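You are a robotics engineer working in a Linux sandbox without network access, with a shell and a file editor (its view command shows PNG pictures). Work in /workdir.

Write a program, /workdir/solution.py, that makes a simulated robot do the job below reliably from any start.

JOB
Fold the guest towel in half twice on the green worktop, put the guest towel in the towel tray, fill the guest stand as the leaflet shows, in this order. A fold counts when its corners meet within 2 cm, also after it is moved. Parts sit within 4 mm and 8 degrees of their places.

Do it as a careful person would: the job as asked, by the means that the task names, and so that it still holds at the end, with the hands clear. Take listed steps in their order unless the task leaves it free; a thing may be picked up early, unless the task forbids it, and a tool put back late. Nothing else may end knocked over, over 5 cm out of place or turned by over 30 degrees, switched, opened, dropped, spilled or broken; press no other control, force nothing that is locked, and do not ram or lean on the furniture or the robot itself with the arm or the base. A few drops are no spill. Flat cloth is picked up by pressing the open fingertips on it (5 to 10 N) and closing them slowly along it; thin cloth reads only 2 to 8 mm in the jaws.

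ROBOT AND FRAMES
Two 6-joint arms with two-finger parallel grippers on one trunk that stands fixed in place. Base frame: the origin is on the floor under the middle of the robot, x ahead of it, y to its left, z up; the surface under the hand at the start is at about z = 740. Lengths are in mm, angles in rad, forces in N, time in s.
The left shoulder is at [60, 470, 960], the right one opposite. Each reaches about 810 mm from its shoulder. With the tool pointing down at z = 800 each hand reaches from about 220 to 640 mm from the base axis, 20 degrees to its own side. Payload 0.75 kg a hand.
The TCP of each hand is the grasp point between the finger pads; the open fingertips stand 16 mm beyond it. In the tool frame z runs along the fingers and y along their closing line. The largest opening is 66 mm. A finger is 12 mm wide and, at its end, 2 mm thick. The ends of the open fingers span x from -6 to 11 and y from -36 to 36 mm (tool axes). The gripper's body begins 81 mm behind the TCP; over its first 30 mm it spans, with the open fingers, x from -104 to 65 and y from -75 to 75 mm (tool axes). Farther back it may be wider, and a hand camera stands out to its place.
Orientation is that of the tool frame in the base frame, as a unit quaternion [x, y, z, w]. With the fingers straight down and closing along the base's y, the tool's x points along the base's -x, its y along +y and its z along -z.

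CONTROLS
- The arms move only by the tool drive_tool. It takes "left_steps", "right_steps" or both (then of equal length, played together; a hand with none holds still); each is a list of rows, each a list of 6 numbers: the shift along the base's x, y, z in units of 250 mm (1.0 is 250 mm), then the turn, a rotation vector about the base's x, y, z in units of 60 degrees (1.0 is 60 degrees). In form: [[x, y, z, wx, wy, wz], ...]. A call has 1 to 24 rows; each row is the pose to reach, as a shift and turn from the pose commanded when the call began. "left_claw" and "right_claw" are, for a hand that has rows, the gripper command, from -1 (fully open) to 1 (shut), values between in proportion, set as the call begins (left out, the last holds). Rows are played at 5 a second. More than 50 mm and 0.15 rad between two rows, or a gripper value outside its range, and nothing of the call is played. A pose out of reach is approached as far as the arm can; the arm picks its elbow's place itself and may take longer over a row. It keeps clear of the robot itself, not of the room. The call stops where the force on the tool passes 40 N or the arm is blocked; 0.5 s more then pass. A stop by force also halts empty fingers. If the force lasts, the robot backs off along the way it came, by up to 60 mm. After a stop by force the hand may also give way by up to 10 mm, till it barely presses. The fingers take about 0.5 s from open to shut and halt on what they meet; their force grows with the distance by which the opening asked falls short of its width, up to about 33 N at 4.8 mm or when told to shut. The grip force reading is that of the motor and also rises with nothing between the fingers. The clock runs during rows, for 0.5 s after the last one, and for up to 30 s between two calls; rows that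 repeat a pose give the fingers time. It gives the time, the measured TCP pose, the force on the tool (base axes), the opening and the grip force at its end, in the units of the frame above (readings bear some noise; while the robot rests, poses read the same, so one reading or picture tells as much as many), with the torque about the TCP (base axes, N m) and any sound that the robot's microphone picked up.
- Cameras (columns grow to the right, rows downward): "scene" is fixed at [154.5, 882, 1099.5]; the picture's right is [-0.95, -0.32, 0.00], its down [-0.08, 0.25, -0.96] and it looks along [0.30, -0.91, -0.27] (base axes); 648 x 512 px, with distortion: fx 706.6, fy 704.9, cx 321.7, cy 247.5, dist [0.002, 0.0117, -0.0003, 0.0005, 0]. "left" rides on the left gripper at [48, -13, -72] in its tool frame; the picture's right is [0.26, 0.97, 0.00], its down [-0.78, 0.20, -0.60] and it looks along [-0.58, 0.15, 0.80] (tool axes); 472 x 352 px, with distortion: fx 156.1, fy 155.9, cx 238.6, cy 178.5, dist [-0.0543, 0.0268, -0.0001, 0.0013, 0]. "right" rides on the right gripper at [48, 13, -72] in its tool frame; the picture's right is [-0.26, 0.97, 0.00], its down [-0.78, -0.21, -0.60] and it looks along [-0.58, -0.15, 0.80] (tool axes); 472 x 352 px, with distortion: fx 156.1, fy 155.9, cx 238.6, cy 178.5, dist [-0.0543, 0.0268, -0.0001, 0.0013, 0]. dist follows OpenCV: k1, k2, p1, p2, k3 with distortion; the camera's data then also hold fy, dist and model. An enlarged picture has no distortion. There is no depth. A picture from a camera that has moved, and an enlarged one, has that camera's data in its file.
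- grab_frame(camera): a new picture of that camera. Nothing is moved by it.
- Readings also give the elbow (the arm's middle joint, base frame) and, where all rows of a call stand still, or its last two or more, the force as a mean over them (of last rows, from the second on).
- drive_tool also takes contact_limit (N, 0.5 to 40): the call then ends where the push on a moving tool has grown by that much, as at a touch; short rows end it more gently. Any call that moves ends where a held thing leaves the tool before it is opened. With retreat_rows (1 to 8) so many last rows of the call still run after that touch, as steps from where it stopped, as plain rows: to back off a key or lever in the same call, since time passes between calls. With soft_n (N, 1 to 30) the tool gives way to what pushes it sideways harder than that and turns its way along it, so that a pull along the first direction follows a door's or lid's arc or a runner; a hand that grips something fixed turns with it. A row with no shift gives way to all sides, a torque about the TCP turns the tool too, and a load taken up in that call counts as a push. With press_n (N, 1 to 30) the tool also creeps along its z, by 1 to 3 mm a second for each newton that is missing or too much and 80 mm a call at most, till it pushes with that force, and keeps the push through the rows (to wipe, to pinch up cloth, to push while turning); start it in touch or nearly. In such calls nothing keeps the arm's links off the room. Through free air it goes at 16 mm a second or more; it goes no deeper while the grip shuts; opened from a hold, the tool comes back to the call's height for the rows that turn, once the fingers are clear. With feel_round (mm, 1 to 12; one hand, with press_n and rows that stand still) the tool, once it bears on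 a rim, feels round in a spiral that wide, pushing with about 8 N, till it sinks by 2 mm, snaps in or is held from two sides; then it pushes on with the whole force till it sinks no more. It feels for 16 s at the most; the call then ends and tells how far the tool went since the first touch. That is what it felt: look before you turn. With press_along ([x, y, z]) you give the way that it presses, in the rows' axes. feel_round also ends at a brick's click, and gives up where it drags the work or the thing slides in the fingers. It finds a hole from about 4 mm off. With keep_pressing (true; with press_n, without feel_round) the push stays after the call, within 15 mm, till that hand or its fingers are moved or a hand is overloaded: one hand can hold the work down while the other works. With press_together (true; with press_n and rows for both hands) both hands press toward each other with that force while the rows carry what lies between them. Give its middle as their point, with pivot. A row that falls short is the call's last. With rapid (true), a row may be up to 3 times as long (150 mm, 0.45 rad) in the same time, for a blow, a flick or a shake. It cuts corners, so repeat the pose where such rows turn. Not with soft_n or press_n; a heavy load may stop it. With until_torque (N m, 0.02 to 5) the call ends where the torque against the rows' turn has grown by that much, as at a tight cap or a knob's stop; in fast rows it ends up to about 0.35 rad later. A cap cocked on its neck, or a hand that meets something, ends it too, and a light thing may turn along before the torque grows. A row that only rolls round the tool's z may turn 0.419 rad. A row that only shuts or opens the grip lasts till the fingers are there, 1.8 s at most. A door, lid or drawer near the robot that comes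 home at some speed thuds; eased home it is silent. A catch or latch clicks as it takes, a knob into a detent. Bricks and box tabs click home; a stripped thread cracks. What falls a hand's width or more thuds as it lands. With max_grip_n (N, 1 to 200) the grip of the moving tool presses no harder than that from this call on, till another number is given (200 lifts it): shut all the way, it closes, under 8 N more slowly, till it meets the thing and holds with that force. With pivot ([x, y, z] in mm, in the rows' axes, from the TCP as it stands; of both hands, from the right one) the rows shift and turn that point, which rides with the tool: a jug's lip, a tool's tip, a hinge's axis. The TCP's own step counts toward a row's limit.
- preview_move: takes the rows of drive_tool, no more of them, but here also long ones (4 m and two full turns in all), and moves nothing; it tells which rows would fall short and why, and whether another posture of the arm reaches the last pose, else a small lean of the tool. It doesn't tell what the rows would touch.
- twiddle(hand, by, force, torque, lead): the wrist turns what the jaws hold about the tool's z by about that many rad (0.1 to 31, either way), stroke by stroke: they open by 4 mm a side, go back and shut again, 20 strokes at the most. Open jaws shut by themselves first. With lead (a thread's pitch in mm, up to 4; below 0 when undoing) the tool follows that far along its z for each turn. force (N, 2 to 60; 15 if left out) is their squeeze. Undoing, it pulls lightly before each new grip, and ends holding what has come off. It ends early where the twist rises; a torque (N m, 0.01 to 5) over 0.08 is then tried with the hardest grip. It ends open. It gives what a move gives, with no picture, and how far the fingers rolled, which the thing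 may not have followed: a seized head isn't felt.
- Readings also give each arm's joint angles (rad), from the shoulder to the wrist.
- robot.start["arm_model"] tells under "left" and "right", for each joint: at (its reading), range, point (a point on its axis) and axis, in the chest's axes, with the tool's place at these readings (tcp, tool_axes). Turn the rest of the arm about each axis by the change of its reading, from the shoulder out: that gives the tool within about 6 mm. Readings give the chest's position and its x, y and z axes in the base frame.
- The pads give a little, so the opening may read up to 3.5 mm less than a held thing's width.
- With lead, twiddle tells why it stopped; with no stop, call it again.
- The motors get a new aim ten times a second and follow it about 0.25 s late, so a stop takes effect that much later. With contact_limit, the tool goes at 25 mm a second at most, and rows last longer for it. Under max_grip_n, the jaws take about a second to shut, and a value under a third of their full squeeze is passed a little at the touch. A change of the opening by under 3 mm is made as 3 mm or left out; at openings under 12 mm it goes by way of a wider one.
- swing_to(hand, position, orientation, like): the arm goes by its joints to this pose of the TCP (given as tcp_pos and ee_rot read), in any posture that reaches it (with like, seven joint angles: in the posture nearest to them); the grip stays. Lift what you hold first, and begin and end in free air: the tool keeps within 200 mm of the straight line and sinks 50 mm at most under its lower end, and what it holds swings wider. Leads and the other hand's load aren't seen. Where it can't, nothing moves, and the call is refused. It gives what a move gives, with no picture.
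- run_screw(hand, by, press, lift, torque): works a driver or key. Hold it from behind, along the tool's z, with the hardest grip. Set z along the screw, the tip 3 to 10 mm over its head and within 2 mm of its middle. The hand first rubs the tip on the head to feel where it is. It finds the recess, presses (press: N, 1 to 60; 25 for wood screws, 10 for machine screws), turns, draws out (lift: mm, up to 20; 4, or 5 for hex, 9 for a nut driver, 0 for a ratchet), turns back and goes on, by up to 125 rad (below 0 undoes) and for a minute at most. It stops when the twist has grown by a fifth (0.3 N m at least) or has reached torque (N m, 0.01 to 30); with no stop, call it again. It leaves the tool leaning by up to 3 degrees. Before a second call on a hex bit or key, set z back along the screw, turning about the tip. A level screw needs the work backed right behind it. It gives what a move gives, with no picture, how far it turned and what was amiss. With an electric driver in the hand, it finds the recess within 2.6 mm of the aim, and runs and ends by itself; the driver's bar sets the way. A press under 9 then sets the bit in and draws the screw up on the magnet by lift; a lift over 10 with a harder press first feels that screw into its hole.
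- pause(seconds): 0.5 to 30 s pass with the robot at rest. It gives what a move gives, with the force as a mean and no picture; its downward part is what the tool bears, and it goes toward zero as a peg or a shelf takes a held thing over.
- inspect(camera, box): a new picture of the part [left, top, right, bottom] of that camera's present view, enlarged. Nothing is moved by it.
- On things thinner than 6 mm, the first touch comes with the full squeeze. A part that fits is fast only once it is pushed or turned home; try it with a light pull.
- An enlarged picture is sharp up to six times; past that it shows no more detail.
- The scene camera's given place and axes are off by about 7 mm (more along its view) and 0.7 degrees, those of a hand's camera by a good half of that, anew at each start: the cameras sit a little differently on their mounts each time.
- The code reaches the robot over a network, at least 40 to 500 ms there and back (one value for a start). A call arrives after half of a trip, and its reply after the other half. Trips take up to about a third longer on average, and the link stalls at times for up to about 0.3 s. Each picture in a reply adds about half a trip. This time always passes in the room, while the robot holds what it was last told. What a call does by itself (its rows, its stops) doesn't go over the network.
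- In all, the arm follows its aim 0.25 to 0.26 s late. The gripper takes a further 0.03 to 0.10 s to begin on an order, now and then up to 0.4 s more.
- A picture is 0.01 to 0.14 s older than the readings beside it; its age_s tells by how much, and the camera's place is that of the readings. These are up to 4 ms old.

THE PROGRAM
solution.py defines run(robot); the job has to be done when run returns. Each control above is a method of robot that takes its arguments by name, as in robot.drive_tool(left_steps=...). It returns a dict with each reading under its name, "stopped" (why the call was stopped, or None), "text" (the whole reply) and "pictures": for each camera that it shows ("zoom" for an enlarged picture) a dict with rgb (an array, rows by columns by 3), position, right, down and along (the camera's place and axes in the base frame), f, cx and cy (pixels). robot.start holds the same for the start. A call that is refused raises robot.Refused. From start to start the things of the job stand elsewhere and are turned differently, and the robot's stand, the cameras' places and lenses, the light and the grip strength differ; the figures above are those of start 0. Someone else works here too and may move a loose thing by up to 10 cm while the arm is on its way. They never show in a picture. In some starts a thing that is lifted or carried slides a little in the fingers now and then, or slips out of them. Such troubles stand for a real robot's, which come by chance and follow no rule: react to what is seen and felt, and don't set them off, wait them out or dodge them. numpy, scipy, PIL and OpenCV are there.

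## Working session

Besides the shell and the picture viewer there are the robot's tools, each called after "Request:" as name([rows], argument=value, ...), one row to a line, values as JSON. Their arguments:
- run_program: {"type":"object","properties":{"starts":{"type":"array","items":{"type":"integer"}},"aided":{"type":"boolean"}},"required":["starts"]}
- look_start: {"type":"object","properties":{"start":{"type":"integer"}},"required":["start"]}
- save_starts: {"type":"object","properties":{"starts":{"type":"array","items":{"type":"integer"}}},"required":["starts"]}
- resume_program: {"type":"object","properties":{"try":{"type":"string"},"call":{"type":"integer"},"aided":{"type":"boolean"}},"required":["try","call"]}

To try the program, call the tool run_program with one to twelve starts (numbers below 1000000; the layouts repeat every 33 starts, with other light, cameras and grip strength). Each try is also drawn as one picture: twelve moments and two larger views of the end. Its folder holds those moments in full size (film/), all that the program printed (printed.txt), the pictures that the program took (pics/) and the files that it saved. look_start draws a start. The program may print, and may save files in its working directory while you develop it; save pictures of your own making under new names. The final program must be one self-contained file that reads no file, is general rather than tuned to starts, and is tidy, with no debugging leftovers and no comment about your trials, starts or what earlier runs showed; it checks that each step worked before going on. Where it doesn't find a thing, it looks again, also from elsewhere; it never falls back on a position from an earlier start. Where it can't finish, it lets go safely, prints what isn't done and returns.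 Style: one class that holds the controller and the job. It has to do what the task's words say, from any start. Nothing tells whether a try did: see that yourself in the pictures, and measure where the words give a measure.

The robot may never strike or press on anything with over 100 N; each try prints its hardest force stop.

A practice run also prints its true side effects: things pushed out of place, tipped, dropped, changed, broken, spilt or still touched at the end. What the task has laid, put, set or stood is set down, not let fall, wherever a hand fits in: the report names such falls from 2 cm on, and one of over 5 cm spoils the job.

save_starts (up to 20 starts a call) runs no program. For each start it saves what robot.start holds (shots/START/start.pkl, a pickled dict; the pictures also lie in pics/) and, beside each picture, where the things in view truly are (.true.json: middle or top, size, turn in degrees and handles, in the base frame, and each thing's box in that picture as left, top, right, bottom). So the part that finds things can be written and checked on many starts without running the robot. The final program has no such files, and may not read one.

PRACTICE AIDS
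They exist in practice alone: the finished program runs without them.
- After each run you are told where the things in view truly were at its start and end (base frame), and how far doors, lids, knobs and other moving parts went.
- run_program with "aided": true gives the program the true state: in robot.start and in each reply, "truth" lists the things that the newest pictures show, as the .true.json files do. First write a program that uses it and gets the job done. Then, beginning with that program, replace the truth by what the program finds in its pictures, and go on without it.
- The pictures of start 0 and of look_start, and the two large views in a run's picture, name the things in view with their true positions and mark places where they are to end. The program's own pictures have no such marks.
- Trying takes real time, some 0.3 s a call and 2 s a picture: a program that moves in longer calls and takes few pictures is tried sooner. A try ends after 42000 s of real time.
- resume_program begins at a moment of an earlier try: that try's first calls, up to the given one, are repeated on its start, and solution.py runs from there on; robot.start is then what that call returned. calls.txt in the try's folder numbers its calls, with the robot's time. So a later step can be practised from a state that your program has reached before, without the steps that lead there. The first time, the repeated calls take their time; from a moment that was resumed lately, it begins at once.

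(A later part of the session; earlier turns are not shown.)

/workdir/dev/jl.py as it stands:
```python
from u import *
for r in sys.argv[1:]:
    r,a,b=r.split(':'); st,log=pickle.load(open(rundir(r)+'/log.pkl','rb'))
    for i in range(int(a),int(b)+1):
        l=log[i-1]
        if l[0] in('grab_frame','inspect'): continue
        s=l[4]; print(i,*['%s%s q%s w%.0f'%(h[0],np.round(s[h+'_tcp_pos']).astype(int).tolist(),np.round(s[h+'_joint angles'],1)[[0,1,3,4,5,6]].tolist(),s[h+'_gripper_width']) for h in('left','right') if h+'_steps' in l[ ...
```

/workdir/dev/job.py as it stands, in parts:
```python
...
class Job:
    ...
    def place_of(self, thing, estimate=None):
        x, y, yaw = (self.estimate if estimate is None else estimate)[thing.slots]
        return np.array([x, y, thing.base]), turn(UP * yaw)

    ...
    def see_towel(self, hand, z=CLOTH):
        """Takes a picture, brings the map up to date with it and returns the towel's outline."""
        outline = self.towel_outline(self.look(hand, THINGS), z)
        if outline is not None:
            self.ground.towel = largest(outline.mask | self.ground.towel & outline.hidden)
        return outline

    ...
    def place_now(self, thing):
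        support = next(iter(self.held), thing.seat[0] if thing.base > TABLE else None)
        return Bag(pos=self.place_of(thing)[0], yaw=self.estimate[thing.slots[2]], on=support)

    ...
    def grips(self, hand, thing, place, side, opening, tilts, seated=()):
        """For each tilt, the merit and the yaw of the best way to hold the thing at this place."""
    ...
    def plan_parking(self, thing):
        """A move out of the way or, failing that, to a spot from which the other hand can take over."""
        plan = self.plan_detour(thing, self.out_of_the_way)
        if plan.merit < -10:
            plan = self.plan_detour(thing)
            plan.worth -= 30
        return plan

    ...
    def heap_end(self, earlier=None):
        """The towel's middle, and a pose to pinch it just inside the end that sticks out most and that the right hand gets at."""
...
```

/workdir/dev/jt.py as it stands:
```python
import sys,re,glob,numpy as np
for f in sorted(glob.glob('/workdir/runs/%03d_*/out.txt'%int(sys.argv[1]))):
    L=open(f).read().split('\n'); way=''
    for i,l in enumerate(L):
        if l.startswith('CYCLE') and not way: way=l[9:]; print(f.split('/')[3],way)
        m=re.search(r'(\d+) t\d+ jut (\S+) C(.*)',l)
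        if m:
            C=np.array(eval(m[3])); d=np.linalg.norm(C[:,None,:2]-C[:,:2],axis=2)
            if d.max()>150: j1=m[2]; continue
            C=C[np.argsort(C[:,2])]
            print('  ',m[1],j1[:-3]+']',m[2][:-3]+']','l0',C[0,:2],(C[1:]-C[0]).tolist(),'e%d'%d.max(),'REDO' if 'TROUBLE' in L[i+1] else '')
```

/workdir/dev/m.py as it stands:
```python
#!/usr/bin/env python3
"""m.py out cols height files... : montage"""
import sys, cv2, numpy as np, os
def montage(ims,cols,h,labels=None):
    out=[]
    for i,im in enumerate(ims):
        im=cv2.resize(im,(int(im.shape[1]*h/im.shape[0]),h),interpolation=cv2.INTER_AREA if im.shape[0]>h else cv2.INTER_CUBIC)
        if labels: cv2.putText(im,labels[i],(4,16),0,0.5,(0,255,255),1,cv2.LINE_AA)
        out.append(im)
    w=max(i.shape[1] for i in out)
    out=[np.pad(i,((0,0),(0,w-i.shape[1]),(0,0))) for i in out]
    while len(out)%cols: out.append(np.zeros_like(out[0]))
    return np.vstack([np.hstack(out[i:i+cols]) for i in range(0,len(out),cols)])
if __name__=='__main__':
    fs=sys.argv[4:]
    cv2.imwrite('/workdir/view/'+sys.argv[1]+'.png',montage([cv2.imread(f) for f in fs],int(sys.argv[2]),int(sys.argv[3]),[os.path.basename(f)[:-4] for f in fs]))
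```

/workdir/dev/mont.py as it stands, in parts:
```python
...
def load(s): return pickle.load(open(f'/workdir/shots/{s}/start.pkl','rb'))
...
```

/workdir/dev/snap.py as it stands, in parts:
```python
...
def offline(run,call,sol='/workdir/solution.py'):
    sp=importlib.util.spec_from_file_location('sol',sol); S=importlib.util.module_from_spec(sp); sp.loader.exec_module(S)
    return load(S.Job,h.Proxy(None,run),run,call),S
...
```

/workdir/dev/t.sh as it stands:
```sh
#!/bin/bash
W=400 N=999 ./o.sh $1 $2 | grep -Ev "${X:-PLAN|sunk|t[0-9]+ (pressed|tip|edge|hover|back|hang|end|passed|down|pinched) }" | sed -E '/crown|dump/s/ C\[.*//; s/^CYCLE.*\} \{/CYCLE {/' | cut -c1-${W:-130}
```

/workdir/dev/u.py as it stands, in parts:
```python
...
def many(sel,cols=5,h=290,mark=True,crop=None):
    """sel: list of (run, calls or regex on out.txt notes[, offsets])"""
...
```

```bash
cd /workdir/dev; cat > sc.py <<'E'
"""sc.py run: end state of aided runs"""
import sys,glob,pickle,numpy as np
for f in sorted(glob.glob('/workdir/runs/%03d_*/log.pkl'%int(sys.argv[1]))):
    st,log=pickle.load(open(f,'rb')); T={}
    for l in log:
        for t in (l[2].get('truth') or []) if isinstance(l[2],dict) else []: T[t['name']]={**T.get(t['name'],{}),**t}
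    c=np.array(T['guest towel']['own_corners'])
    print(f[18:26],'e%.1f'%np.linalg.norm(c[:,None,:2]-c[:,:2],axis=-1).max(),'3d %.1f'%np.linalg.norm(c[:,None]-c,axis=-1).max())
E
python3 sc.py 75; grep -H "SHORT\|TROUBLE\|Trying\|LEFT\|Not done" ../runs/075*/out.txt | cut -c12-190; python3 jt.py 75 | cut -c1-200
```

```text
start198 e18.4 3d 22.5
start199 e17.5 3d 25.8
start200 e17.5 3d 21.2
start207 e14.2 3d 18.7
start208 e17.0 3d 20.0
start209 e16.8 3d 21.3
start216 e17.0 3d 21.1
start217 e363.2 3d 363.2
start219 e13.6 3d 19.7
start220 e18.8 3d 25.3
start226 e12.0 3d 17.7
start230 e13.4 3d 20.6
_start199/out.txt:Trying again: the tumbler cover wasn't where it had been
_start199/out.txt:Trying again: the tumbler cover has turned in the fingers
_start200/out.txt:Trying again: the stand wasn't where it had been
_start207/out.txt:Trying again: the spot is no longer free
_start207/out.txt:  SHORT 160 ["l(row 1: the arm can't take that pose from this posture; short by 0.0 mm and 0.07"]
_start208/out.txt:Trying again: stopped in row 7 (left hand): the held thing left the tool; the commanded pose is now the measured one
_start209/out.txt:TROUBLE 386 Mishap: there is no way to move the soap
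_start209/out.txt:TROUBLE 399 Mishap: there is no way to move the soap
_start209/out.txt:TROUBLE 412 Mishap: there is no way to move the soap
_start209/out.txt:TROUBLE 425 Mishap: there is no way to move the soap
_start209/out.txt:TROUBLE 438 Mishap: there is no way to move the soap
_start209/out.txt:Not done: filling the stand
_start216/out.txt:Trying again: stopped in row 6 (left hand): the held thing left the tool; the commanded pose is now the measured one
_start216/out.txt:  SHORT 72 ["r(row 5: the arm would meet the robot's body; short by 21.0 mm and 0.017 rad)"]
_start216/out.txt:  SHORT 73 ["r(row 1: the arm would meet the robot's body; short by 37.0 mm and 0.017 rad)"]
_start216/out.txt:Trying again: a pose is out of reach
_start216/out.txt:Trying again: the soap has turned in the fingers
_start216/out.txt:  SHORT 232 ['r(row 18: joint 4 at its end ; short by 22.0 mm and 0.087 rad)']
_start216/out.txt:  SHORT 233 ['r(row 1: joint 4 at its end ; short by 8.0 mm and 0.07 rad)']
_start216/out.txt:  SHORT 234 ['r(row 1: joint 4 at its end ; short by 21.0 mm and 0.14 rad)']
_start216/out.txt:  SHORT 235 ['r(row 1: joint 4 at its end ; short by 19.0 mm and 0.122 rad)']
_start216/out.txt:TROUBLE 235 Mishap: a pose is out of reach
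_start216/out.txt:TROUBLE 312 Mishap: the towel's hem doesn't lie flat
_start217/out.txt:TROUBLE 197 Mishap: the lower corners don't lie flat
_start217/out.txt:TROUBLE 311 Mishap: the lower corners don't lie flat
_start217/out.txt:TROUBLE 496 Mishap: the fingers don't get hold of the hem
_start217/out.txt:TROUBLE 535 Mishap: the fingers don't get hold of the towel
_start217/out.txt:TROUBLE 573 Mishap: the fingers don't get hold of the towel
_start217/out.txt:TROUBLE 611 Mishap: the fingers don't get hold of the towel
_start217/out.txt:TROUBLE 649 Mishap: the fingers don't get hold of the towel
_start217/out.txt:TROUBLE 687 Mishap: the fingers don't get hold of the towel
_start217/out.txt:TROUBLE 725 Mishap: the fingers don't get hold of the towel
_start217/out.txt:TROUBLE 763 Mishap: the fingers don't get hold of the towel
_start217/out.txt:Not done: folding the towel and putting it in the tray; filling the stand
_start219/out.txt:Trying again: stopped in row 6 (left hand): the held thing left the tool; the commanded pose is now the measured one
_start219/out.txt:Trying again: the blue miniature has been moved
_start226/out.txt:Trying again: the cotton pot wasn't where it had been
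_start226/out.txt:  SHORT 360 ["l(row 13: the arm can't take that pose from this posture; short by 7.0 mm and 0.0"]
_start226/out.txt:  SHORT 361 ["l(row 1: the arm can't take that pose from this posture; short by 25.0 mm and 0.1"]
_start226/out.txt:  SHORT 362 ["l(row 1: the arm can't take that pose from this posture; short by 20.0 mm and 0.0"]
075_start198 {mid=[436,-156,740] way=0.65 mer=2.9 roo=18}
   225 [-0.11,-4.9] [1.6,-4.0] l0 [-46  47] [[-2, -8, 4], [-6, -14, 9], [5, -9, 19]] e15 
075_start199 {mid=[444,-124,740] way=0.8 mer=15 roo=22}
   280 [-3.1,-9.5] [1.3,-0.85] l0 [-90  24] [[2, -15, 4], [-2, -13, 10], [4, -15, 23]] e15 
075_start200 {mid=[484,-68,740] way=0.6 mer=31 roo=63}
   219 [-2.9,-7.0] [1,1] l0 [-82  14] [[6, -14, 5], [3, -3, 11], [10, 3, 19]] e17 
075_start207 {mid=[436,-28,740] way=0.6 mer=21 roo=26}
   219 [1.1,-6.2] [2.9,-1.4] l0 [-73  -4] [[-2, -10, 5], [-5, -11, 11], [-1, 1, 22]] e12 
075_start208 {mid=[476,-84,740] way=0.65 mer=9.4 roo=12}
   273 [-2.6,-7.8] [0,0] l0 [-70  34] [[-2, -14, 4], [-12, -12, 10], [1, -11, 17]] e16 
075_start209 {mid=[444,-132,740] way=0.8 mer=23 roo=42}
   263 [-1.3,-4.1] [-1.8,-2.9] l0 [-85  22] [[-1, -4, 6], [-6, -9, 12], [1, 9, 23]] e19 
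075_start216 {mid=[436,-148,740] way=0.65 mer=-51 roo=-16}
   436 [-1.2,-6.7] [0.76,0.12] l0 [-93  52] [[-4, -6, 5], [0, -9, 12], [2, 7, 19]] e16 
075_start217 {mid=[436,-132,740] way=0.55 mer=-9.4 roo=2.0}
075_start219 {mid=[476,-100,740] way=0.85 mer=20 roo=32}
   288 [-2.5,-9.4] [1.3,-1.3] l0 [-81   8] [[5, -10, 5], [-1, -12, 11], [4, -3, 18]] e12 
075_start220 {mid=[436,-36,740] way=0.55 mer=15 roo=20}
   225 [-2.9,-6.1] [2.3,0.78] l0 [-87  16] [[-3, -2, 6], [1, -4, 12], [8, 11, 21]] e17 
075_start226 {mid=[452,-116,740] way=0.85 mer=22 roo=34}
   243 [-1.9,-8.2] [1.3,1.6] l0 [-74   7] [[1, -12, 5], [-1, -9, 11], [7, 0, 18]] e13 
075_start230 {mid=[452,-84,740] way=0.55 mer=22 roo=24}
   285 [-2.0,-5.7] [2.3,-0.7] l0 [-79  -2] [[-4, -3, 6], [-1, -5, 12], [4, 8, 19]] e13 
```

```bash
cd /workdir/dev; grep -n "PLAN" ../runs/075_start209/out.txt | head -12; grep -n "^\(4\|5\|6\|7\|8\|9\|10\|11\|12\|13\|14\)[0-9] " ../runs/075_start209/calls.txt | awk '{printf "%s:%s ", $1,$2} END {print ""}' | cut -c1-1500; ./tt.sh 75 | awk '/start217/,/start219/' | grep -v '^ *PLAN\|sunk\|either' | cut -c1-200 | head -70
```

```text
1:PLAN 18.8 blue miniature left 12.9 0.33 None False
3:PLAN 50.7 yellow miniature left 12.8 0.33 None False
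5:PLAN 76.5 cotton pot left 12.8 0.33 None False
7:PLAN 104.5 tumbler cover left 12.4 0.33 None False
9:PLAN 135.7 pot lid right 13.8 0.44 None False
11:PLAN 167.9 soap left 6.5 0.77 None False
61:PLAN 475.9 blue miniature left 12.7 0.33 stand False
64:PLAN 507.1 yellow miniature left 10.6 0.33 stand False
68:PLAN 546.5 red miniature left 10.8 0.33 stand False
71:PLAN 583.7 purple miniature left 6.5 0.22 stand False
40:40:54.2 41:41:55.9 42:42:56.0 43:43:58.2 44:44:59.4 45:45:62.0 46:46:65.5 47:47:65.6 48:48:68.0 49:49:68.2 50:50:69.6 51:51:70.7 52:52:71.9 53:53:73.1 54:54:74.5 55:55:76.5 56:56:76.6 57:57:80.5 58:58:80.6 59:59:82.5 60:60:82.6 61:61:84.1 62:62:85.5 63:63:86.5 64:64:89.0 65:65:92.8 66:66:92.9 67:67:95.5 68:68:95.6 69:69:97.2 70:70:98.3 71:71:99.5 72:72:100.7 73:73:102.5 74:74:104.5 75:75:104.6 76:76:108.8 77:77:108.9 78:78:111.0 79:79:111.1 80:80:112.5 81:81:113.8 82:82:115.0 83:83:116.1 84:84:117.3 85:85:119.3 86:86:124.0 87:87:124.0 88:88:126.4 89:89:126.5 90:90:128.2 91:91:129.2 92:92:130.4 93:93:131.6 94:94:133.5 95:95:135.7 96:96:135.8 97:97:139.2 98:98:142.5 99:99:142.6 100:100:144.7 101:101:144.8 102:102:146.2 103:103:147.4 104:104:148.4 105:105:149.4 106:106:150.4 107:107:152.7 108:108:155.9 109:109:156.0 110:110:158.5 111:111:158.7 112:112:160.3 113:113:161.3 114:114:162.6 115:115:163.8 116:116:165.6 117:117:167.9 118:118:168.0 119:119:172.5 120:120:177.0 121:121:177.1 122:122:178.9 123:123:179.1 124:124:180.8 125:125:182.0 126:126:183.1 127:127:185.5 128:128:190.3 129:129:191.3 130:130:191.4 131:131:193.8 132:132:193.9 133:133:195.6 134:134:196.6 135:135:197.8 136:136:199.0 137:137:200.4 138:138:202.7 139:139:202.8 140:140:206.6 141:141:209.7 142:142:209.8 143:143:211.7 144:144:212.7 145:145:214.1 146:146:216.1 147:147:218.5 148:148:220.0 149:149:224.8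 
075_start217
  413 440 cr@157 [338, 224] dump@174 !197 the lower corners don't lie flat 
  300 417x 400 cr@270 [337, 208] dump@287 !311 the lower corners don't lie flat 
  295 426 cr@372 [334] 447 cr@401 [220, 367] dump@419 missed@429 dump@435 missed@445 dump@451 missed@461 dump@467 missed@477 dump@483 missed@493 !496 the fingers don't get hold of the hem 
  !535 the fingers don't get hold of the towel 
  !573 the fingers don't get hold of the towel 
  !611 the fingers don't get hold of the towel 
  !649 the fingers don't get hold of the towel 
  !687 the fingers don't get hold of the towel 
  !725 the fingers don't get hold of the towel 
  !763 the fingers don't get hold of the towel 
 Not done: folding the towel and putting it in the tray; filling the stand
075_start219STOP@45slipl 
```

View /workdir/runs/075_start217/film.png

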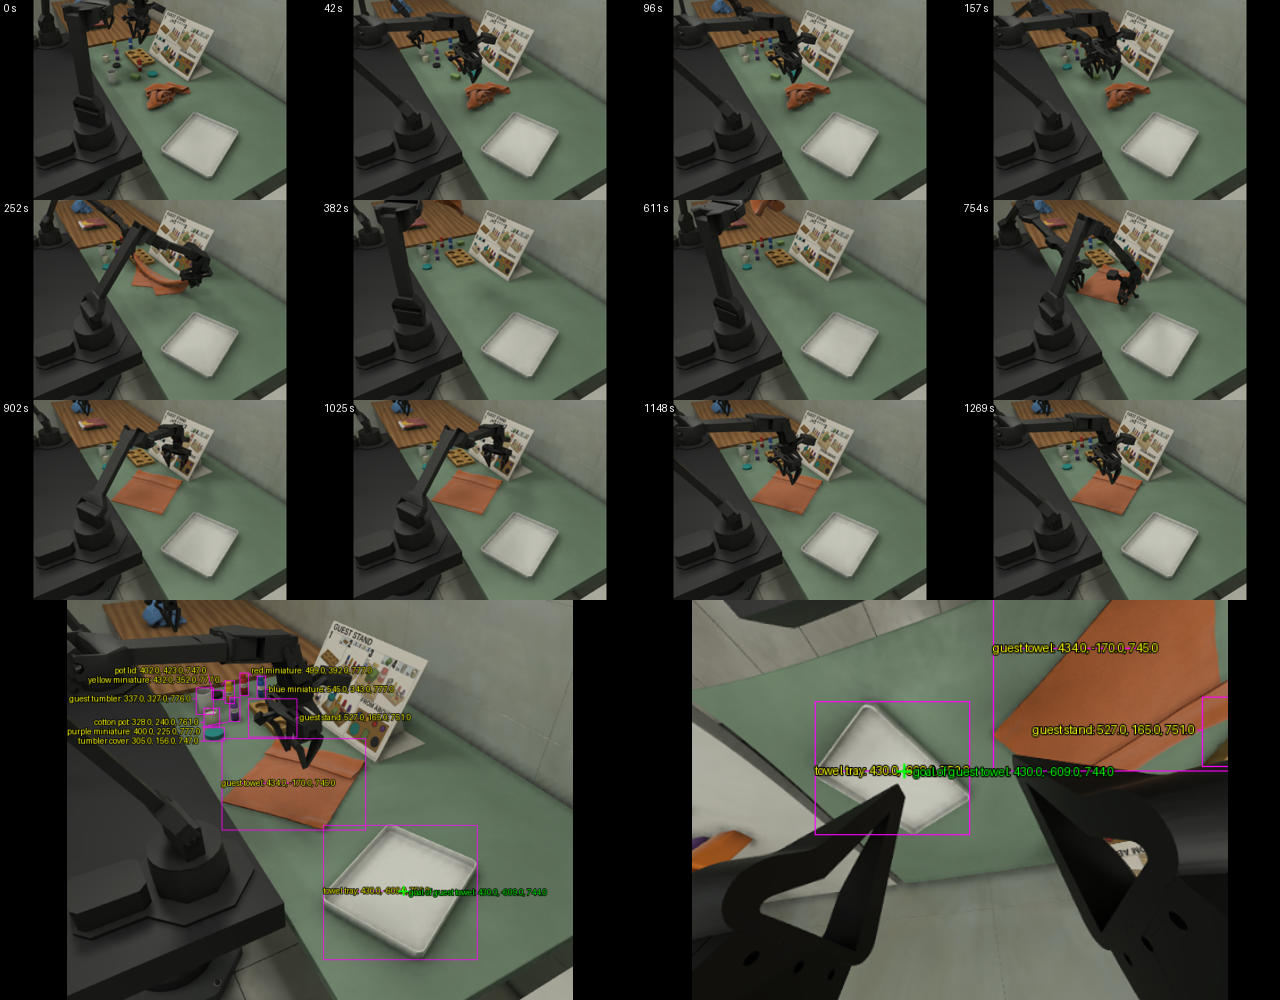

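```bash
cd /workdir/dev; grep -v '^ *PLAN\|sunk\|either\| tip ' ../runs/075_start217/out.txt | cut -c1-170 | head -96; python3 jl.py 75_217:508:535 | cut -c1-120
```

```text
CYCLE {} {mid=[436,-132,740] way=0.55 mer=-9.4 roo=2.0}
121 t187 pressed [[3.0,1.1,8.3]]
123 t194 pinched  r6.3{2:[-32,-26,30]}
136 t218 took 413 l2.2{0:[11,-2,0]} r5.6{2:[-26,-33,22]}
139 t226 passed  C[[69,206,628],[30,221,418],[-38,64,218],[66,107,311]]
150 t241 took 440 l2.2{0:[11,-2,-1]} r0.8{2:[5,1,-7]}
152 t247 diagonal right C[[-82,236,313],[-145,99,99],[-207,-197,327],[-173,-71,128]]
157 t257 crown [[338,2.5],[224,2.7],[480,13]] C[[127,192,82],[-53,78,5],[-3,-263,3],[-66,-82,4]]
161 t265 pressed [[0,-0.1,1.1]]
163 t269 pinched  l2.2{0:[12,-2,-1]} r2.9{1:[18,2,11]}
166 t279 edge  C[[-166,139,425],[-183,-109,427],[-126,-141,57],[-180,126,43]]
174 t295 dump [[[400,-297],4.2],[[602,-231],9.3],[[517,74],10],[[400,-302],2.1],[[265,-59],3.2],[[647,-160],4.8]] C[[149,122,32],[78,-133,36],[-119,-127,3],[-111,148,4]]
178 t300 hover [[-110,152],[-119,-126]] C[[149,122,32],[78,-133,36],[-119,-127,3],[-111,148,4]]
182 t307 pressed [[2.1,-5.6,-1.7],[-0.4,-1.1,0.1]]
184 t311 pinched  l3.8{3:[18,-4,8]} r3.6{2:[22,2,9]}
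186 t318 hang  C[[-140,98,22],[-167,-172,38],[-172,-150,408],[-173,126,384]]
191 t327 back [None,[-89,-124]] C[[-81,154,3],[-90,-120,3],[-28,-149,68],[-25,131,65]]
194 t330 back [None,[-90,-124]] C[[-81,154,3],[-90,-120,3],[12,-137,77],[7,143,80]]
197 t332 back [None,[-90,-123]] C[[-81,154,3],[-90,-120,3],[38,-133,92],[31,147,93]]
TROUBLE 197 Mishap: the lower corners don't lie flat
CYCLE {} {mid=[436,-132,740] way=0.55 mer=-6.6 roo=4.0}
220 t371 pressed [[1.4,1.3,8.5]]
222 t375 pinched  r12{2:[-6,-5,12]}
238 t403 took 300 l2.2{0:[12,-1,5]} r11{2:[-8,-5,10]}
240 t409 passed  C[[68,195,636],[125,189,434],[6,90,235],[-31,55,370]]
251 t424 took 417 l2.1{0:[12,-2,3]} r0{2:[10,-1,31]}
263 t442 took 400 l2.1{0:[11,-2,0]} r2.2{2:[17,2,-2]}
265 t448 diagonal right C[[-91,197,313],[-151,42,124],[-211,-200,317],[-199,-67,97]]
270 t459 crown [[337,2.4],[208,6.5],[478,14]] C[[126,191,85],[-17,55,3],[7,-245,8],[-95,-57,3]]
274 t466 pressed [[3.3,2.3,2.7]]
276 t470 pinched  l2.0{0:[11,-1,-0]} r3.6{1:[22,7,10]}
279 t480 edge  C[[-166,140,422],[-184,-111,430],[-218,-127,59],[-150,136,45]]
287 t497 dump [[[405,-294],4.5],[[406,-294],2.8],[[266,-57],3.6],[[644,-163],6.0]] C[[191,121,32],[135,-138,20],[-111,-123,5],[-106,151,3]]
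291 t502 hover [[-104,155],[-111,-123]] C[[191,121,32],[135,-138,20],[-111,-123,5],[-106,151,3]]
296 t510 pressed [[1.2,-3.9,-2.2],[0.9,-0.2,-0]]
298 t514 pinched  l3.6{3:[19,-8,7]} r3.6{2:[21,3,9]}
300 t520 hang  C[[-157,107,22],[-165,-169,41],[-176,-149,409],[-179,127,388]]
305 t530 back [None,[-76,-121]] C[[-78,157,3],[-78,-121,3],[-28,-149,67],[-28,131,65]]
308 t533 back [None,[-76,-121]] C[[-78,157,3],[-78,-121,3],[23,-133,77],[16,148,81]]
311 t536 back [None,[-76,-120]] C[[-78,157,3],[-78,-121,3],[49,-131,93],[42,148,94]]
TROUBLE 311 Mishap: the lower corners don't lie flat
CYCLE {} {mid=[436,-132,740] way=0.55 mer=-6.6 roo=4.0}
334 t575 pressed [[1.2,1.6,7.9]]
336 t579 pinched  r12{2:[-25,-15,9]}
352 t606 took 295 l2.2{0:[11,-1,1]} r12{2:[-26,-14,5]}
354 t612 passed  C[[67,202,639],[93,236,427],[43,148,214],[19,97,344]]
365 t627 took 426 l2.1{0:[10,-3,-3]} r2.4{2:[12,1,23]}
367 t633 diagonal right C[[-86,222,312],[-116,67,109],[-202,-194,299],[-145,-46,83]]
372 t644 crown [[334,2.1],[213,9.7]] C[[127,191,85],[-29,56,3],[29,-259,19],[-108,-41,3]]
377 t653 pressed [[0.3,-0.4,0.8]]
379 t656 pinched  l2.1{0:[9,-1,-2]} r4.1{3:[20,4,10]}
394 t687 took 447 l2.1{1:[0,-1,17]} r3.9{3:[18,1,8]}
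396 t693 diagonal left C[[-97,117,161],[-83,227,307],[-157,-75,87],[-210,-194,301]]
401 t704 crown [[220,1.9],[367,2.3],[165,16]] C[[-53,89,3],[122,176,73],[-121,-76,3],[55,-276,21]]
406 t712 pressed [[-0.7,1.4,1.5]]
408 t716 pinched  l2.1{1:[1,-1,18]} r3.9{0:[18,4,10]}
411 t727 edge  C[[-181,-108,429],[-161,132,403],[-158,93,16],[-176,-175,67]]
419 t743 dump [[[252,-109],2.8],[[424,-331],3.6],[[519,68],4.5],[[654,-162],5.6]] C[[69,-129,9],[86,133,9],[-146,114,3],[-114,-163,8]]
423 t748 hover [[-145,115],[-115,-165]] C[[69,-129,9],[86,133,9],[-146,114,3],[-114,-163,8]]
427 t755 pressed [[1.5,-4.0,0.5],[-1.2,-0.2,0.6]]
429 t759 missed  l0{2:[18,-26,37]} r3.8{3:[17,8,9]}
435 t765 dump [[[244,-124],2.7],[[501,67],4.5],[[415,-340],4.8],[[655,-160],4.4]] C[[70,-136,9],[73,133,9],[-161,106,3],[-130,-166,5]]
439 t770 hover [[-159,110],[-130,-168]] C[[70,-136,9],[73,133,9],[-161,106,3],[-130,-166,5]]
443 t777 pressed [[1.2,-4.0,2.2],[1.2,-0.5,0.8]]
445 t780 missed  l0{2:[19,-25,36]} r3.9{3:[18,2,9]}
451 t786 dump [[[233,-133],2.1],[[486,57],3.1],[[403,-350],5.0],[[645,-171],2.8]] C[[61,-139,9],[57,131,9],[-175,103,3],[-144,-169,4]]
455 t791 hover [[-173,107],[-145,-171]] C[[61,-139,9],[57,131,9],[-175,103,3],[-144,-169,4]]
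459 t798 pressed [[1.5,-4.2,4.2],[0.4,0.2,0.7]]
461 t802 missed  l0{2:[19,-22,40]} r3.9{3:[18,2,10]}
467 t807 dump [[[223,-146],2.0],[[476,45],2.8],[[395,-364],5.9],[[635,-181],3.1],[[467,67],10]] C[[48,-143,9],[44,127,9],[-190,98,3],[-159,-173,5]]
471 t813 hover [[-187,101],[-159,-175]] C[[48,-143,9],[44,127,9],[-190,98,3],[-159,-173,5]]
475 t820 pressed [[4.0,-4.8,6.2],[-0.2,-0.2,1.8]]
477 t824 missed  l0{2:[20,-20,43]} r3.9{3:[18,2,11]}
483 t830 dump [[[214,-155],2.0],[[464,34],2.6],[[387,-372],5.8],[[625,-190],2.6],[[451,56],8.5]] C[[36,-146,9],[30,124,9],[-203,93,3],[-169,-178,5]]
487 t835 hover [[-201,96],[-171,-179]] C[[36,-146,9],[30,124,9],[-203,93,3],[-169,-178,5]]
491 t842 pressed [[0.6,-1.5,7.7],[-0.5,-0.2,2.2]]
493 t846 missed  l0{2:[19,-21,43]} r3.9{3:[18,2,11]}
TROUBLE 496 Mishap: the fingers don't get hold of the hem
CYCLE {} {mid=[436,-108,740] way=0.6 mer=-6.2 roo=-2.0}
TROUBLE 535 Mishap: the fingers don't get hold of the towel
CYCLE {} {mid=[436,-132,740] way=0.55 mer=-6.6 roo=4.0}
TROUBLE 573 Mishap: the fingers don't get hold of the towel
CYCLE {} {mid=[436,-132,740] way=0.55 mer=-6.6 roo=4.0}
TROUBLE 611 Mishap: the fingers don't get hold of the towel
CYCLE {} {mid=[436,-116,740] way=0.6 mer=-8.0 roo=-2.0}
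TROUBLE 649 Mishap: the fingers don't get hold of the towel
CYCLE {} {mid=[436,-132,740] way=0.55 mer=-6.6 roo=4.0}
TROUBLE 687 Mishap: the fingers don't get hold of the towel
CYCLE {} {mid=[436,-108,740] way=0.6 mer=-6.2 roo=-2.0}
TROUBLE 725 Mishap: the fingers don't get hold of the towel
CYCLE {} {mid=[436,-132,740] way=0.55 mer=-6.6 roo=4.0}
TROUBLE 763 Mishap: the fingers don't get hold of the towel
Not done: folding the towel and putting it in the tray; filling the stand
[764 t1269 r6219] end
508 l[325, 209, 977] q[0.8, 0.0, 1.8, 0.0, 1.3, 0.7] w66 r[328, -171, 968] q[0.9, 0.2, 1.7, -0.1, 1.3, 0.7] w66  
511 l[298, 422, 1006] q[0.2, -0.5, 2.2, 0.0, 1.3, 0.2] w66  
512 r[567, -197, 858] q[0.5, 0.9, 0.7, -0.0, 1.5, -0.0] w66  
514 r[395, -202, 1029] q[0.7, 0.2, 1.4, -0.1, 1.5, -0.0] w66  
516 r[565, -200, 860] q[0.5, 0.9, 0.8, -0.1, 1.4, -0.0] w66  
518 r[393, -200, 1027] q[0.7, 0.2, 1.4, -0.1, 1.5, -0.0] w66  
520 r[565, -201, 860] q[0.5, 0.9, 0.8, -0.1, 1.4, -0.0] w66  
522 r[395, -202, 1028] q[0.7, 0.2, 1.4, -0.1, 1.5, -0.0] w66  
524 r[563, -198, 859] q[0.5, 0.9, 0.8, -0.1, 1.4, -0.0] w66  
526 r[396, -204, 1028] q[0.7, 0.2, 1.4, -0.1, 1.5, -0.0] w66  
528 r[564, -199, 858] q[0.5, 0.9, 0.8, -0.1, 1.4, -0.0] w66  
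530 r[396, -202, 1028] q[0.7, 0.2, 1.4, -0.1, 1.5, -0.0] w66  
532 r[562, -200, 860] q[0.5, 0.9, 0.8, -0.1, 1.4, -0.0] w66  
534 r[395, -202, 1028] q[0.7, 0.2, 1.4, -0.1, 1.5, -0.0] w66  
```

```bash
cd /workdir; cat src/40_cloth_vision.py
```

```text
    # ------------------------------------------------------------------ seeing the towel

    def towel_outline(self, view, z=CLOTH):
        """The towel's outline at height z, anticlockwise in 2 mm steps, and where it is seen against something else."""
        mask = np.isin(view.labels, [LABEL[name] for name in ("orange", "red", "wood")])
        surely = ndimage.binary_opening(view.labels == LABEL["orange"], np.ones((9, 9)))
        for thing in self.things.values():
            if thing.known and set(thing.colours) & {"red", "wood", "yellow"}:
                pos, rot = self.place_of(thing)
                if (pos - view.pos) @ view.rot[2] > 60:
                    shape = grow(paint(mask.shape, [project(view, pos + piece @ rot.T) for piece in thing.pieces]), 2)
                    mask &= ~shape | surely & (thing.name == "stand")
        cells = np.indices(MAP_SHAPE).transpose(1, 2, 0)
        seen = (np.dstack([from_cells(cells), np.full(MAP_SHAPE, z)]) - view.pos) @ view.rot.T
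        pixels = np.clip(seen[..., :2] / np.maximum(seen[..., 2:], 1e-3) * view.focal + view.centre, -9, 9000)
        labels = sample(view.labels, pixels, outside=LABEL["hidden"])
        cover = sample(cv2.GaussianBlur(mask.astype(np.float32), (0, 0), 0.7), pixels, True)
        patches, count = ndimage.label(cv2.morphologyEx((cover > 0.5).astype(np.uint8), cv2.MORPH_OPEN, np.ones((2, 2))))
        near = length(from_cells(cells) - view.pos[:2]) < 2.2 * (view.pos[2] - z)
        worth = ndimage.sum(near & (labels == LABEL["orange"]), patches, np.arange(count + 1)) * (np.arange(count + 1) > 0)
        if worth.max() * CELL ** 2 < 2500:
            return None
        patch = grow(patches == worth.argmax(), 2)
        fine = cv2.resize(cover * patch, None, fx=2, fy=2) > 0.5
        contours = cv2.findContours(fine.astype(np.uint8), cv2.RETR_EXTERNAL, cv2.CHAIN_APPROX_NONE)[0]
        points = from_cells(max(contours, key=len)[:, 0, ::-1] / 2 - 0.25)
        points = ndimage.gaussian_filter1d(points, 1.0, axis=0, mode="wrap")
        points = np.vstack([points, points[0]])
        way = np.r_[0, np.cumsum(length(np.diff(points, axis=0)))]
        points = np.stack([np.interp(np.arange(0, way[-1], 2.0), way, column) for column in points.T], 1)
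        hidden = grow(labels == LABEL["hidden"], 3.5)
        clear = sample(hidden.astype(np.uint8), to_cells(points)[None, :, ::-1], outside=1)[0] == 0
        return Bag(points=points, clear=clear, mask=(cover > 0.5) & patch, hidden=hidden,
                   shade=sample(view.tone[..., 2].astype(np.float32), pixels, True))

    @staticmethod
    def flat_corners(outline):
        """The outline's right-angled corners, best first. A low `flaw` means straight edges and even shade."""
        if outline is None:
            return []
        points, count = outline.points, len(outline.points)
        ahead, behind = (unit(np.roll(points, -k, 0) - points) for k in (14, -14))
        sharpness = (ahead * behind).sum(1) - 9 * (ahead[:, 0] * behind[:, 1] < ahead[:, 1] * behind[:, 0])
        corners = []
        for i in np.nonzero((sharpness == ndimage.maximum_filter1d(sharpness, 21, mode="wrap")) & (sharpness > -0.5))[0]:
            lines, bends = [], []
            for side in (1, -1):
                index = (i + side * np.arange(3, 23)) % count
                index = index[:np.argmin(np.r_[outline.clear[index], False])]
                if len(index) < 12:
                    break
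                near = points[index]
                way = np.linalg.svd(near - near.mean(0))[2][0]
                way = way * np.sign(way @ (near[-1] - near[0]))
                lines.append((near.mean(0), way)), bends.append(np.std(near @ [-way[1], way[0]]))
            if len(lines) < 2:
                continue
            (a, u), (b, v) = lines
            skew = abs(np.arcsin(np.clip(u @ v, -1, 1)))
            if skew > 0.6:
                continue
            tip = a + u * np.linalg.solve(np.c_[u, -v], b - a)[0]
            grid = np.stack(np.meshgrid(np.arange(5, 56, 2.0), np.arange(5, 56, 2.0)), -1).reshape(-1, 2)
            grid = grid[length(grid) < 62]
            cells = to_cells(tip + grid @ np.array([u, v]))[None, :, ::-1]
            free = sample(outline.hidden.astype(np.uint8), cells)[0] == 0
            shade = sample(cv2.GaussianBlur(outline.shade, (0, 0), 1.0), cells, True)[0][free]
            uneven = np.std(shade) if free.mean() > 0.5 else 0.1
            flaw = skew / 0.12 + max(bends) / 0.8 + uneven / 0.025 + length(tip - points[i]) / 4
            corners.append(Bag(tip=at(tip, TABLE), inward=unit(at(u + v, 0)), flaw=flaw))
        return sorted(corners, key=lambda corner: corner.flaw)

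    @staticmethod
    def corner_near(outline, guess, edges, within):
        """The corner close to a guess whose edges run off in these two directions, or None."""
        if outline is None:
            return None
        local = (outline.points[outline.clear] - guess[:2]) @ edges[:, :2].T
        near = local[length(local) < within + 15]
        if not len(near):
            return None
        tip = near[near.sum(1).argmin()].copy()
        for k in (0, 1, 0, 1):
            across, along = (local - tip).T[[k, 1 - k]]
            band = (along > 12) & (along < 36) & (np.abs(across) < 0.8 * along)
            if band.sum() < 4:
                return None
            tip[k] += np.median(across[band])
        return at(guess + tip @ edges, TABLE) if length(tip) < within else None

    def see_towel(self, hand, z=CLOTH):
        """Takes a picture, brings the map up to date with it and returns the towel's outline."""
        outline = self.towel_outline(self.look(hand, THINGS), z)
        if outline is not None:
            self.ground.towel = largest(outline.mask | self.ground.towel & outline.hidden)
        return outline

    def see_hem(self, hem, within, sense=1, hands=HANDS):
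        """Brings a hem's place up to date. Returns whether each of these hands saw its own corner of it.

        With sense 1 the cloth lies beyond the hem, with -1 before it.
        """
        ahead, left = heading(hem.way), heading(hem.way + np.pi / 2)
        guesses = [hem.middle + left * SIDES[hand] * hem.width / 2 for hand in hands]
        corners = [self.corner_near(self.see_towel(hand), guess, np.array([ahead * sense, -left * SIDES[hand]]), within)
                   for hand, guess in zip(hands, guesses)]
        self.note("back" if self.holds_cloth("left") else "hover", corners, pic=self.holds_cloth("left"))  # DEBUG
        shifts = [corner - guess for corner, guess in zip(corners, guesses) if corner is not None]
        if len(shifts) == 2:
            if abs(length(corners[0] - corners[1]) - hem.width) > 16:
                return False
            vars(hem).update(vars(self.hem_between(*corners)))
        elif shifts:
            hem.middle = hem.middle + shifts[0]
        return len(shifts) == len(hands)

    @staticmethod
    def hem_between(left, right):
        return Bag(middle=(left + right) / 2, way=bearing(left - right) - np.pi / 2, width=length(left - right))

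    @staticmethod
    def sheet(outlines, way):
        """The smallest rectangle round the towel as these outlines have it, its first axis close to a heading."""
        outlines = [outline for outline in outlines if outline is not None]
        if not outlines:
            raise Trouble("the towel isn't to be seen")
        mask = np.any([one.mask for one in outlines], 0) & np.all([one.mask | one.hidden for one in outlines], 0)
        points = MAP_POINTS[largest(ndimage.binary_opening(mask, np.ones((3, 3))))]
        if len(points) < 100:
            raise Trouble("the pictures of the towel disagree")
        middle, _, angle = cv2.minAreaRect(points.astype(np.float32))
        way += wrap(np.radians(angle) - way, np.pi / 2)
        size = np.ptp(points @ turn(UP * way)[:2, :2], axis=0)
        return Bag(middle=at(middle, TABLE), way=way, size=size, fill=len(points) * CELL ** 2 / size.prod())

    def lowest_ray(self, hand, near, within):
        """The camera's place, and its ray to the lowest point of the cloth that hangs near a plumb line, or None.

        Woodwork of a like colour is told from the cloth by its going on down, far below the camera.
        """
        view = self.picture(hand)
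        ahead = at(near - view.pos, 0)
        slopes, sides = np.arange(-0.32, 1.7, 0.005), np.arange(-1, 1, 0.005)
        sides = sides[np.abs(sides) * length(ahead) < within + 50]
        rays = unit(ahead) + sides[:, None] * np.cross(UP, unit(ahead)) + slopes[:, None, None] * UP
        pixels = project(view, view.pos + 100 * rays)
        red, blue, light = sample(view.tone.astype(np.float32), pixels, True).transpose(2, 0, 1)
        warm = (red > 0.36) & (blue < 0.1) & (light > -2.6)
        hidden = ~warm & (sample(view.labels, pixels, outside=LABEL["hidden"]) == LABEL["hidden"])
        rooted = np.logical_and.accumulate(grow(warm | hidden, 2))
        warm &= ~grow(rooted & ((rooted & warm)[slopes < -0.05].sum(0) > 5), 5)
        cloth = ndimage.binary_opening(warm & (red > 0.5), np.ones((4, 4)))
        patches, _ = ndimage.label(warm | hidden & grow(cloth, 30))
        main = patches == np.bincount(patches[cloth & (slopes > 0.15)[:, None]], minlength=1).argmax()
        cloth = ndimage.binary_propagation(cloth & main, mask=warm) & (np.abs(sides) * length(ahead) < within)
        return (view.pos, unit(rays[cloth][:16].mean(0))) if cloth.sum() > 60 else None
```

```bash
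cd /workdir/dev; python3 -c "
from u import *
many([('75_217',[190,193,196,422,513,515])],3,380)"; (timeout 570 python3 snap.py sol75.py 75_217 189 192 195 304 423 512 514 > /tmp/s1.txt 2>&1 &); timeout 570 python3 snap.py sol75.py 75_209 117 385; sleep 20; ls snaps | grep 75_
```

```text
75_209_117.pkl
75_209_385.pkl
75_217_189.pkl
75_217_192.pkl
75_217_195.pkl
75_217_304.pkl
75_217_423.pkl
75_217_512.pkl
75_217_514.pkl
```

View /workdir/view/a.png

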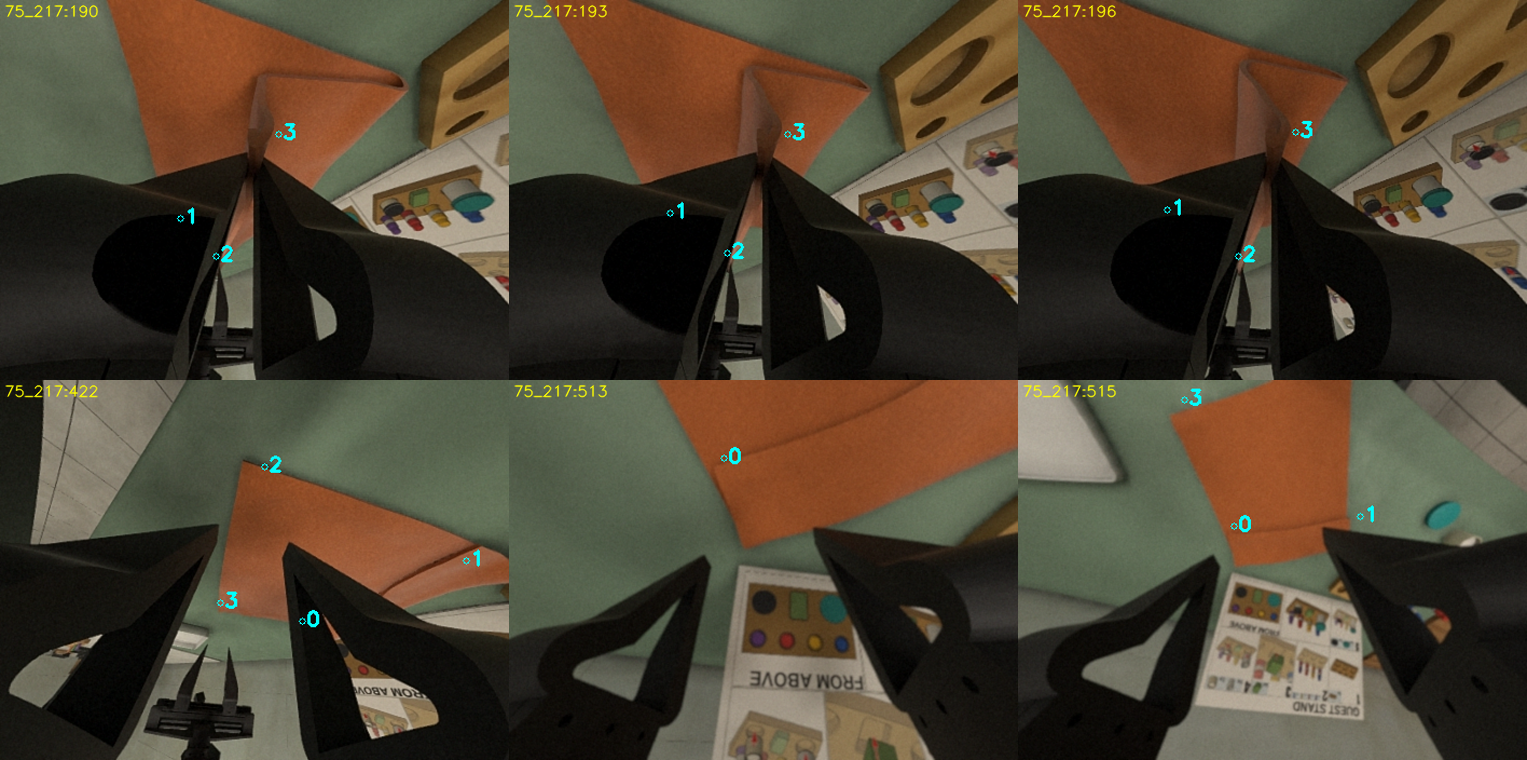

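```bash
cd /workdir/dev; cat > t1.py <<'E'
import snap as SN, numpy as np,time
j,S=SN.offline('75_217',512); x=j.robot; f=S.fmt
e=j.heap_end(); print(f([e.middle,e.tip,e.inward]))
o=j.see_towel('right',S.CLOTH+4); print(o is not None, j.ground.towel.sum()); e2=j.heap_end(e.tip); print(f([e2.middle,e2.tip,e2.inward]))
tp=j.top_pose
def g(h,p,*a):
    r=tp(h,p,*a); print('  try',f(p),r is not None); return r
j.top_pose=g; j.heap_end(e.tip)
j,S=SN.offline('75_209',117); t=j.things['soap']; pm=j.plan_move
def g(t,a,b,*k):
    r=pm(t,a,b,*k); print('  ',f([a.pos,b.pos,len(k),r.merit,getattr(r,'hand',''),getattr(r,'tilt',0),getattr(r,'side',0)])); return r
j.plan_move=g; p=j.plan_parking(t); print(f([p.merit,p.worth,p.goal.pos]),f(j.place_of(j.things['stand'])[0]))
j,S=SN.offline('75_209',385); t=j.things['soap']; pl=j.place_now(t); print(f(pl),f(j.place_of(j.things['stand'])[0]))
for side in (0,1):
  for op in (20,10): print(f(j.grips('left',t,pl,side,min(2*t.size[side]+op,66),S.TILTS)))
E
python3 t1.py 2>&1 | cut -c1-200
```

```text
[[415,-178,740],[614,-202,740],[-0.97,0.25,0]]
True 22465
[[419,-173,740],[562,50,740],[0.19,-0.98,0]]
  try [571,5.9,740] True
   [[538,-5.6,740],[442,444,740],0,-inf,,0,0]
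   [[538,-5.6,740],[618,444,740],0,-inf,,0,0]
   [[538,-5.6,740],[314,476,740],0,-inf,,0,0]
   [[538,-5.6,740],[490,492,740],0,-inf,,0,0]
   [[538,-5.6,740],[554,460,740],0,-inf,,0,0]
   [[538,-5.6,740],[378,444,740],0,-inf,,0,0]
   [[538,-5.6,740],[586,492,740],0,-inf,,0,0]
   [[538,-5.6,740],[634,492,740],0,-inf,,0,0]
   [[538,-5.6,740],[442,492,740],0,-inf,,0,0]
   [[538,-5.6,740],[666,428,740],0,-inf,,0,0]
   [[538,-5.6,740],[682,492,740],0,-inf,,0,0]
   [[538,-5.6,740],[634,156,740],0,6.5,left,0.77,0]
   [[634,156,740],[473,205,748],1,-26,left,0.55,0]
   [[634,156,740],[634,156,740],1,-29,left,0.55,0]
   [[538,-5.6,740],[282,444,740],0,-inf,,0,0]
   [[538,-5.6,740],[698,396,740],0,-inf,,0,0]
[6.5,-29,[634,156,740]] [499,211,740]
{pos=[635,157,740] yaw=1.6 on=None} [500,211,740]
[[-inf,-inf,-inf,-inf,-inf,-25,-27,-32],[0.07,0.07,0.07,0.07,0.07,0.07,0.07,0.07]]
[[-inf,-inf,-inf,-inf,-inf,-25,-27,-32],[0.07,0.07,0.07,0.07,0.07,0.07,0.07,0.07]]
[[-inf,-inf,-inf,-inf,-inf,-inf,-inf,-inf],[1.6,1.6,1.6,1.6,1.6,1.6,1.6,1.6]]
[[-inf,-inf,-inf,-inf,-inf,-inf,-inf,-inf],[1.6,1.6,1.6,1.6,1.6,1.6,1.6,1.6]]
```

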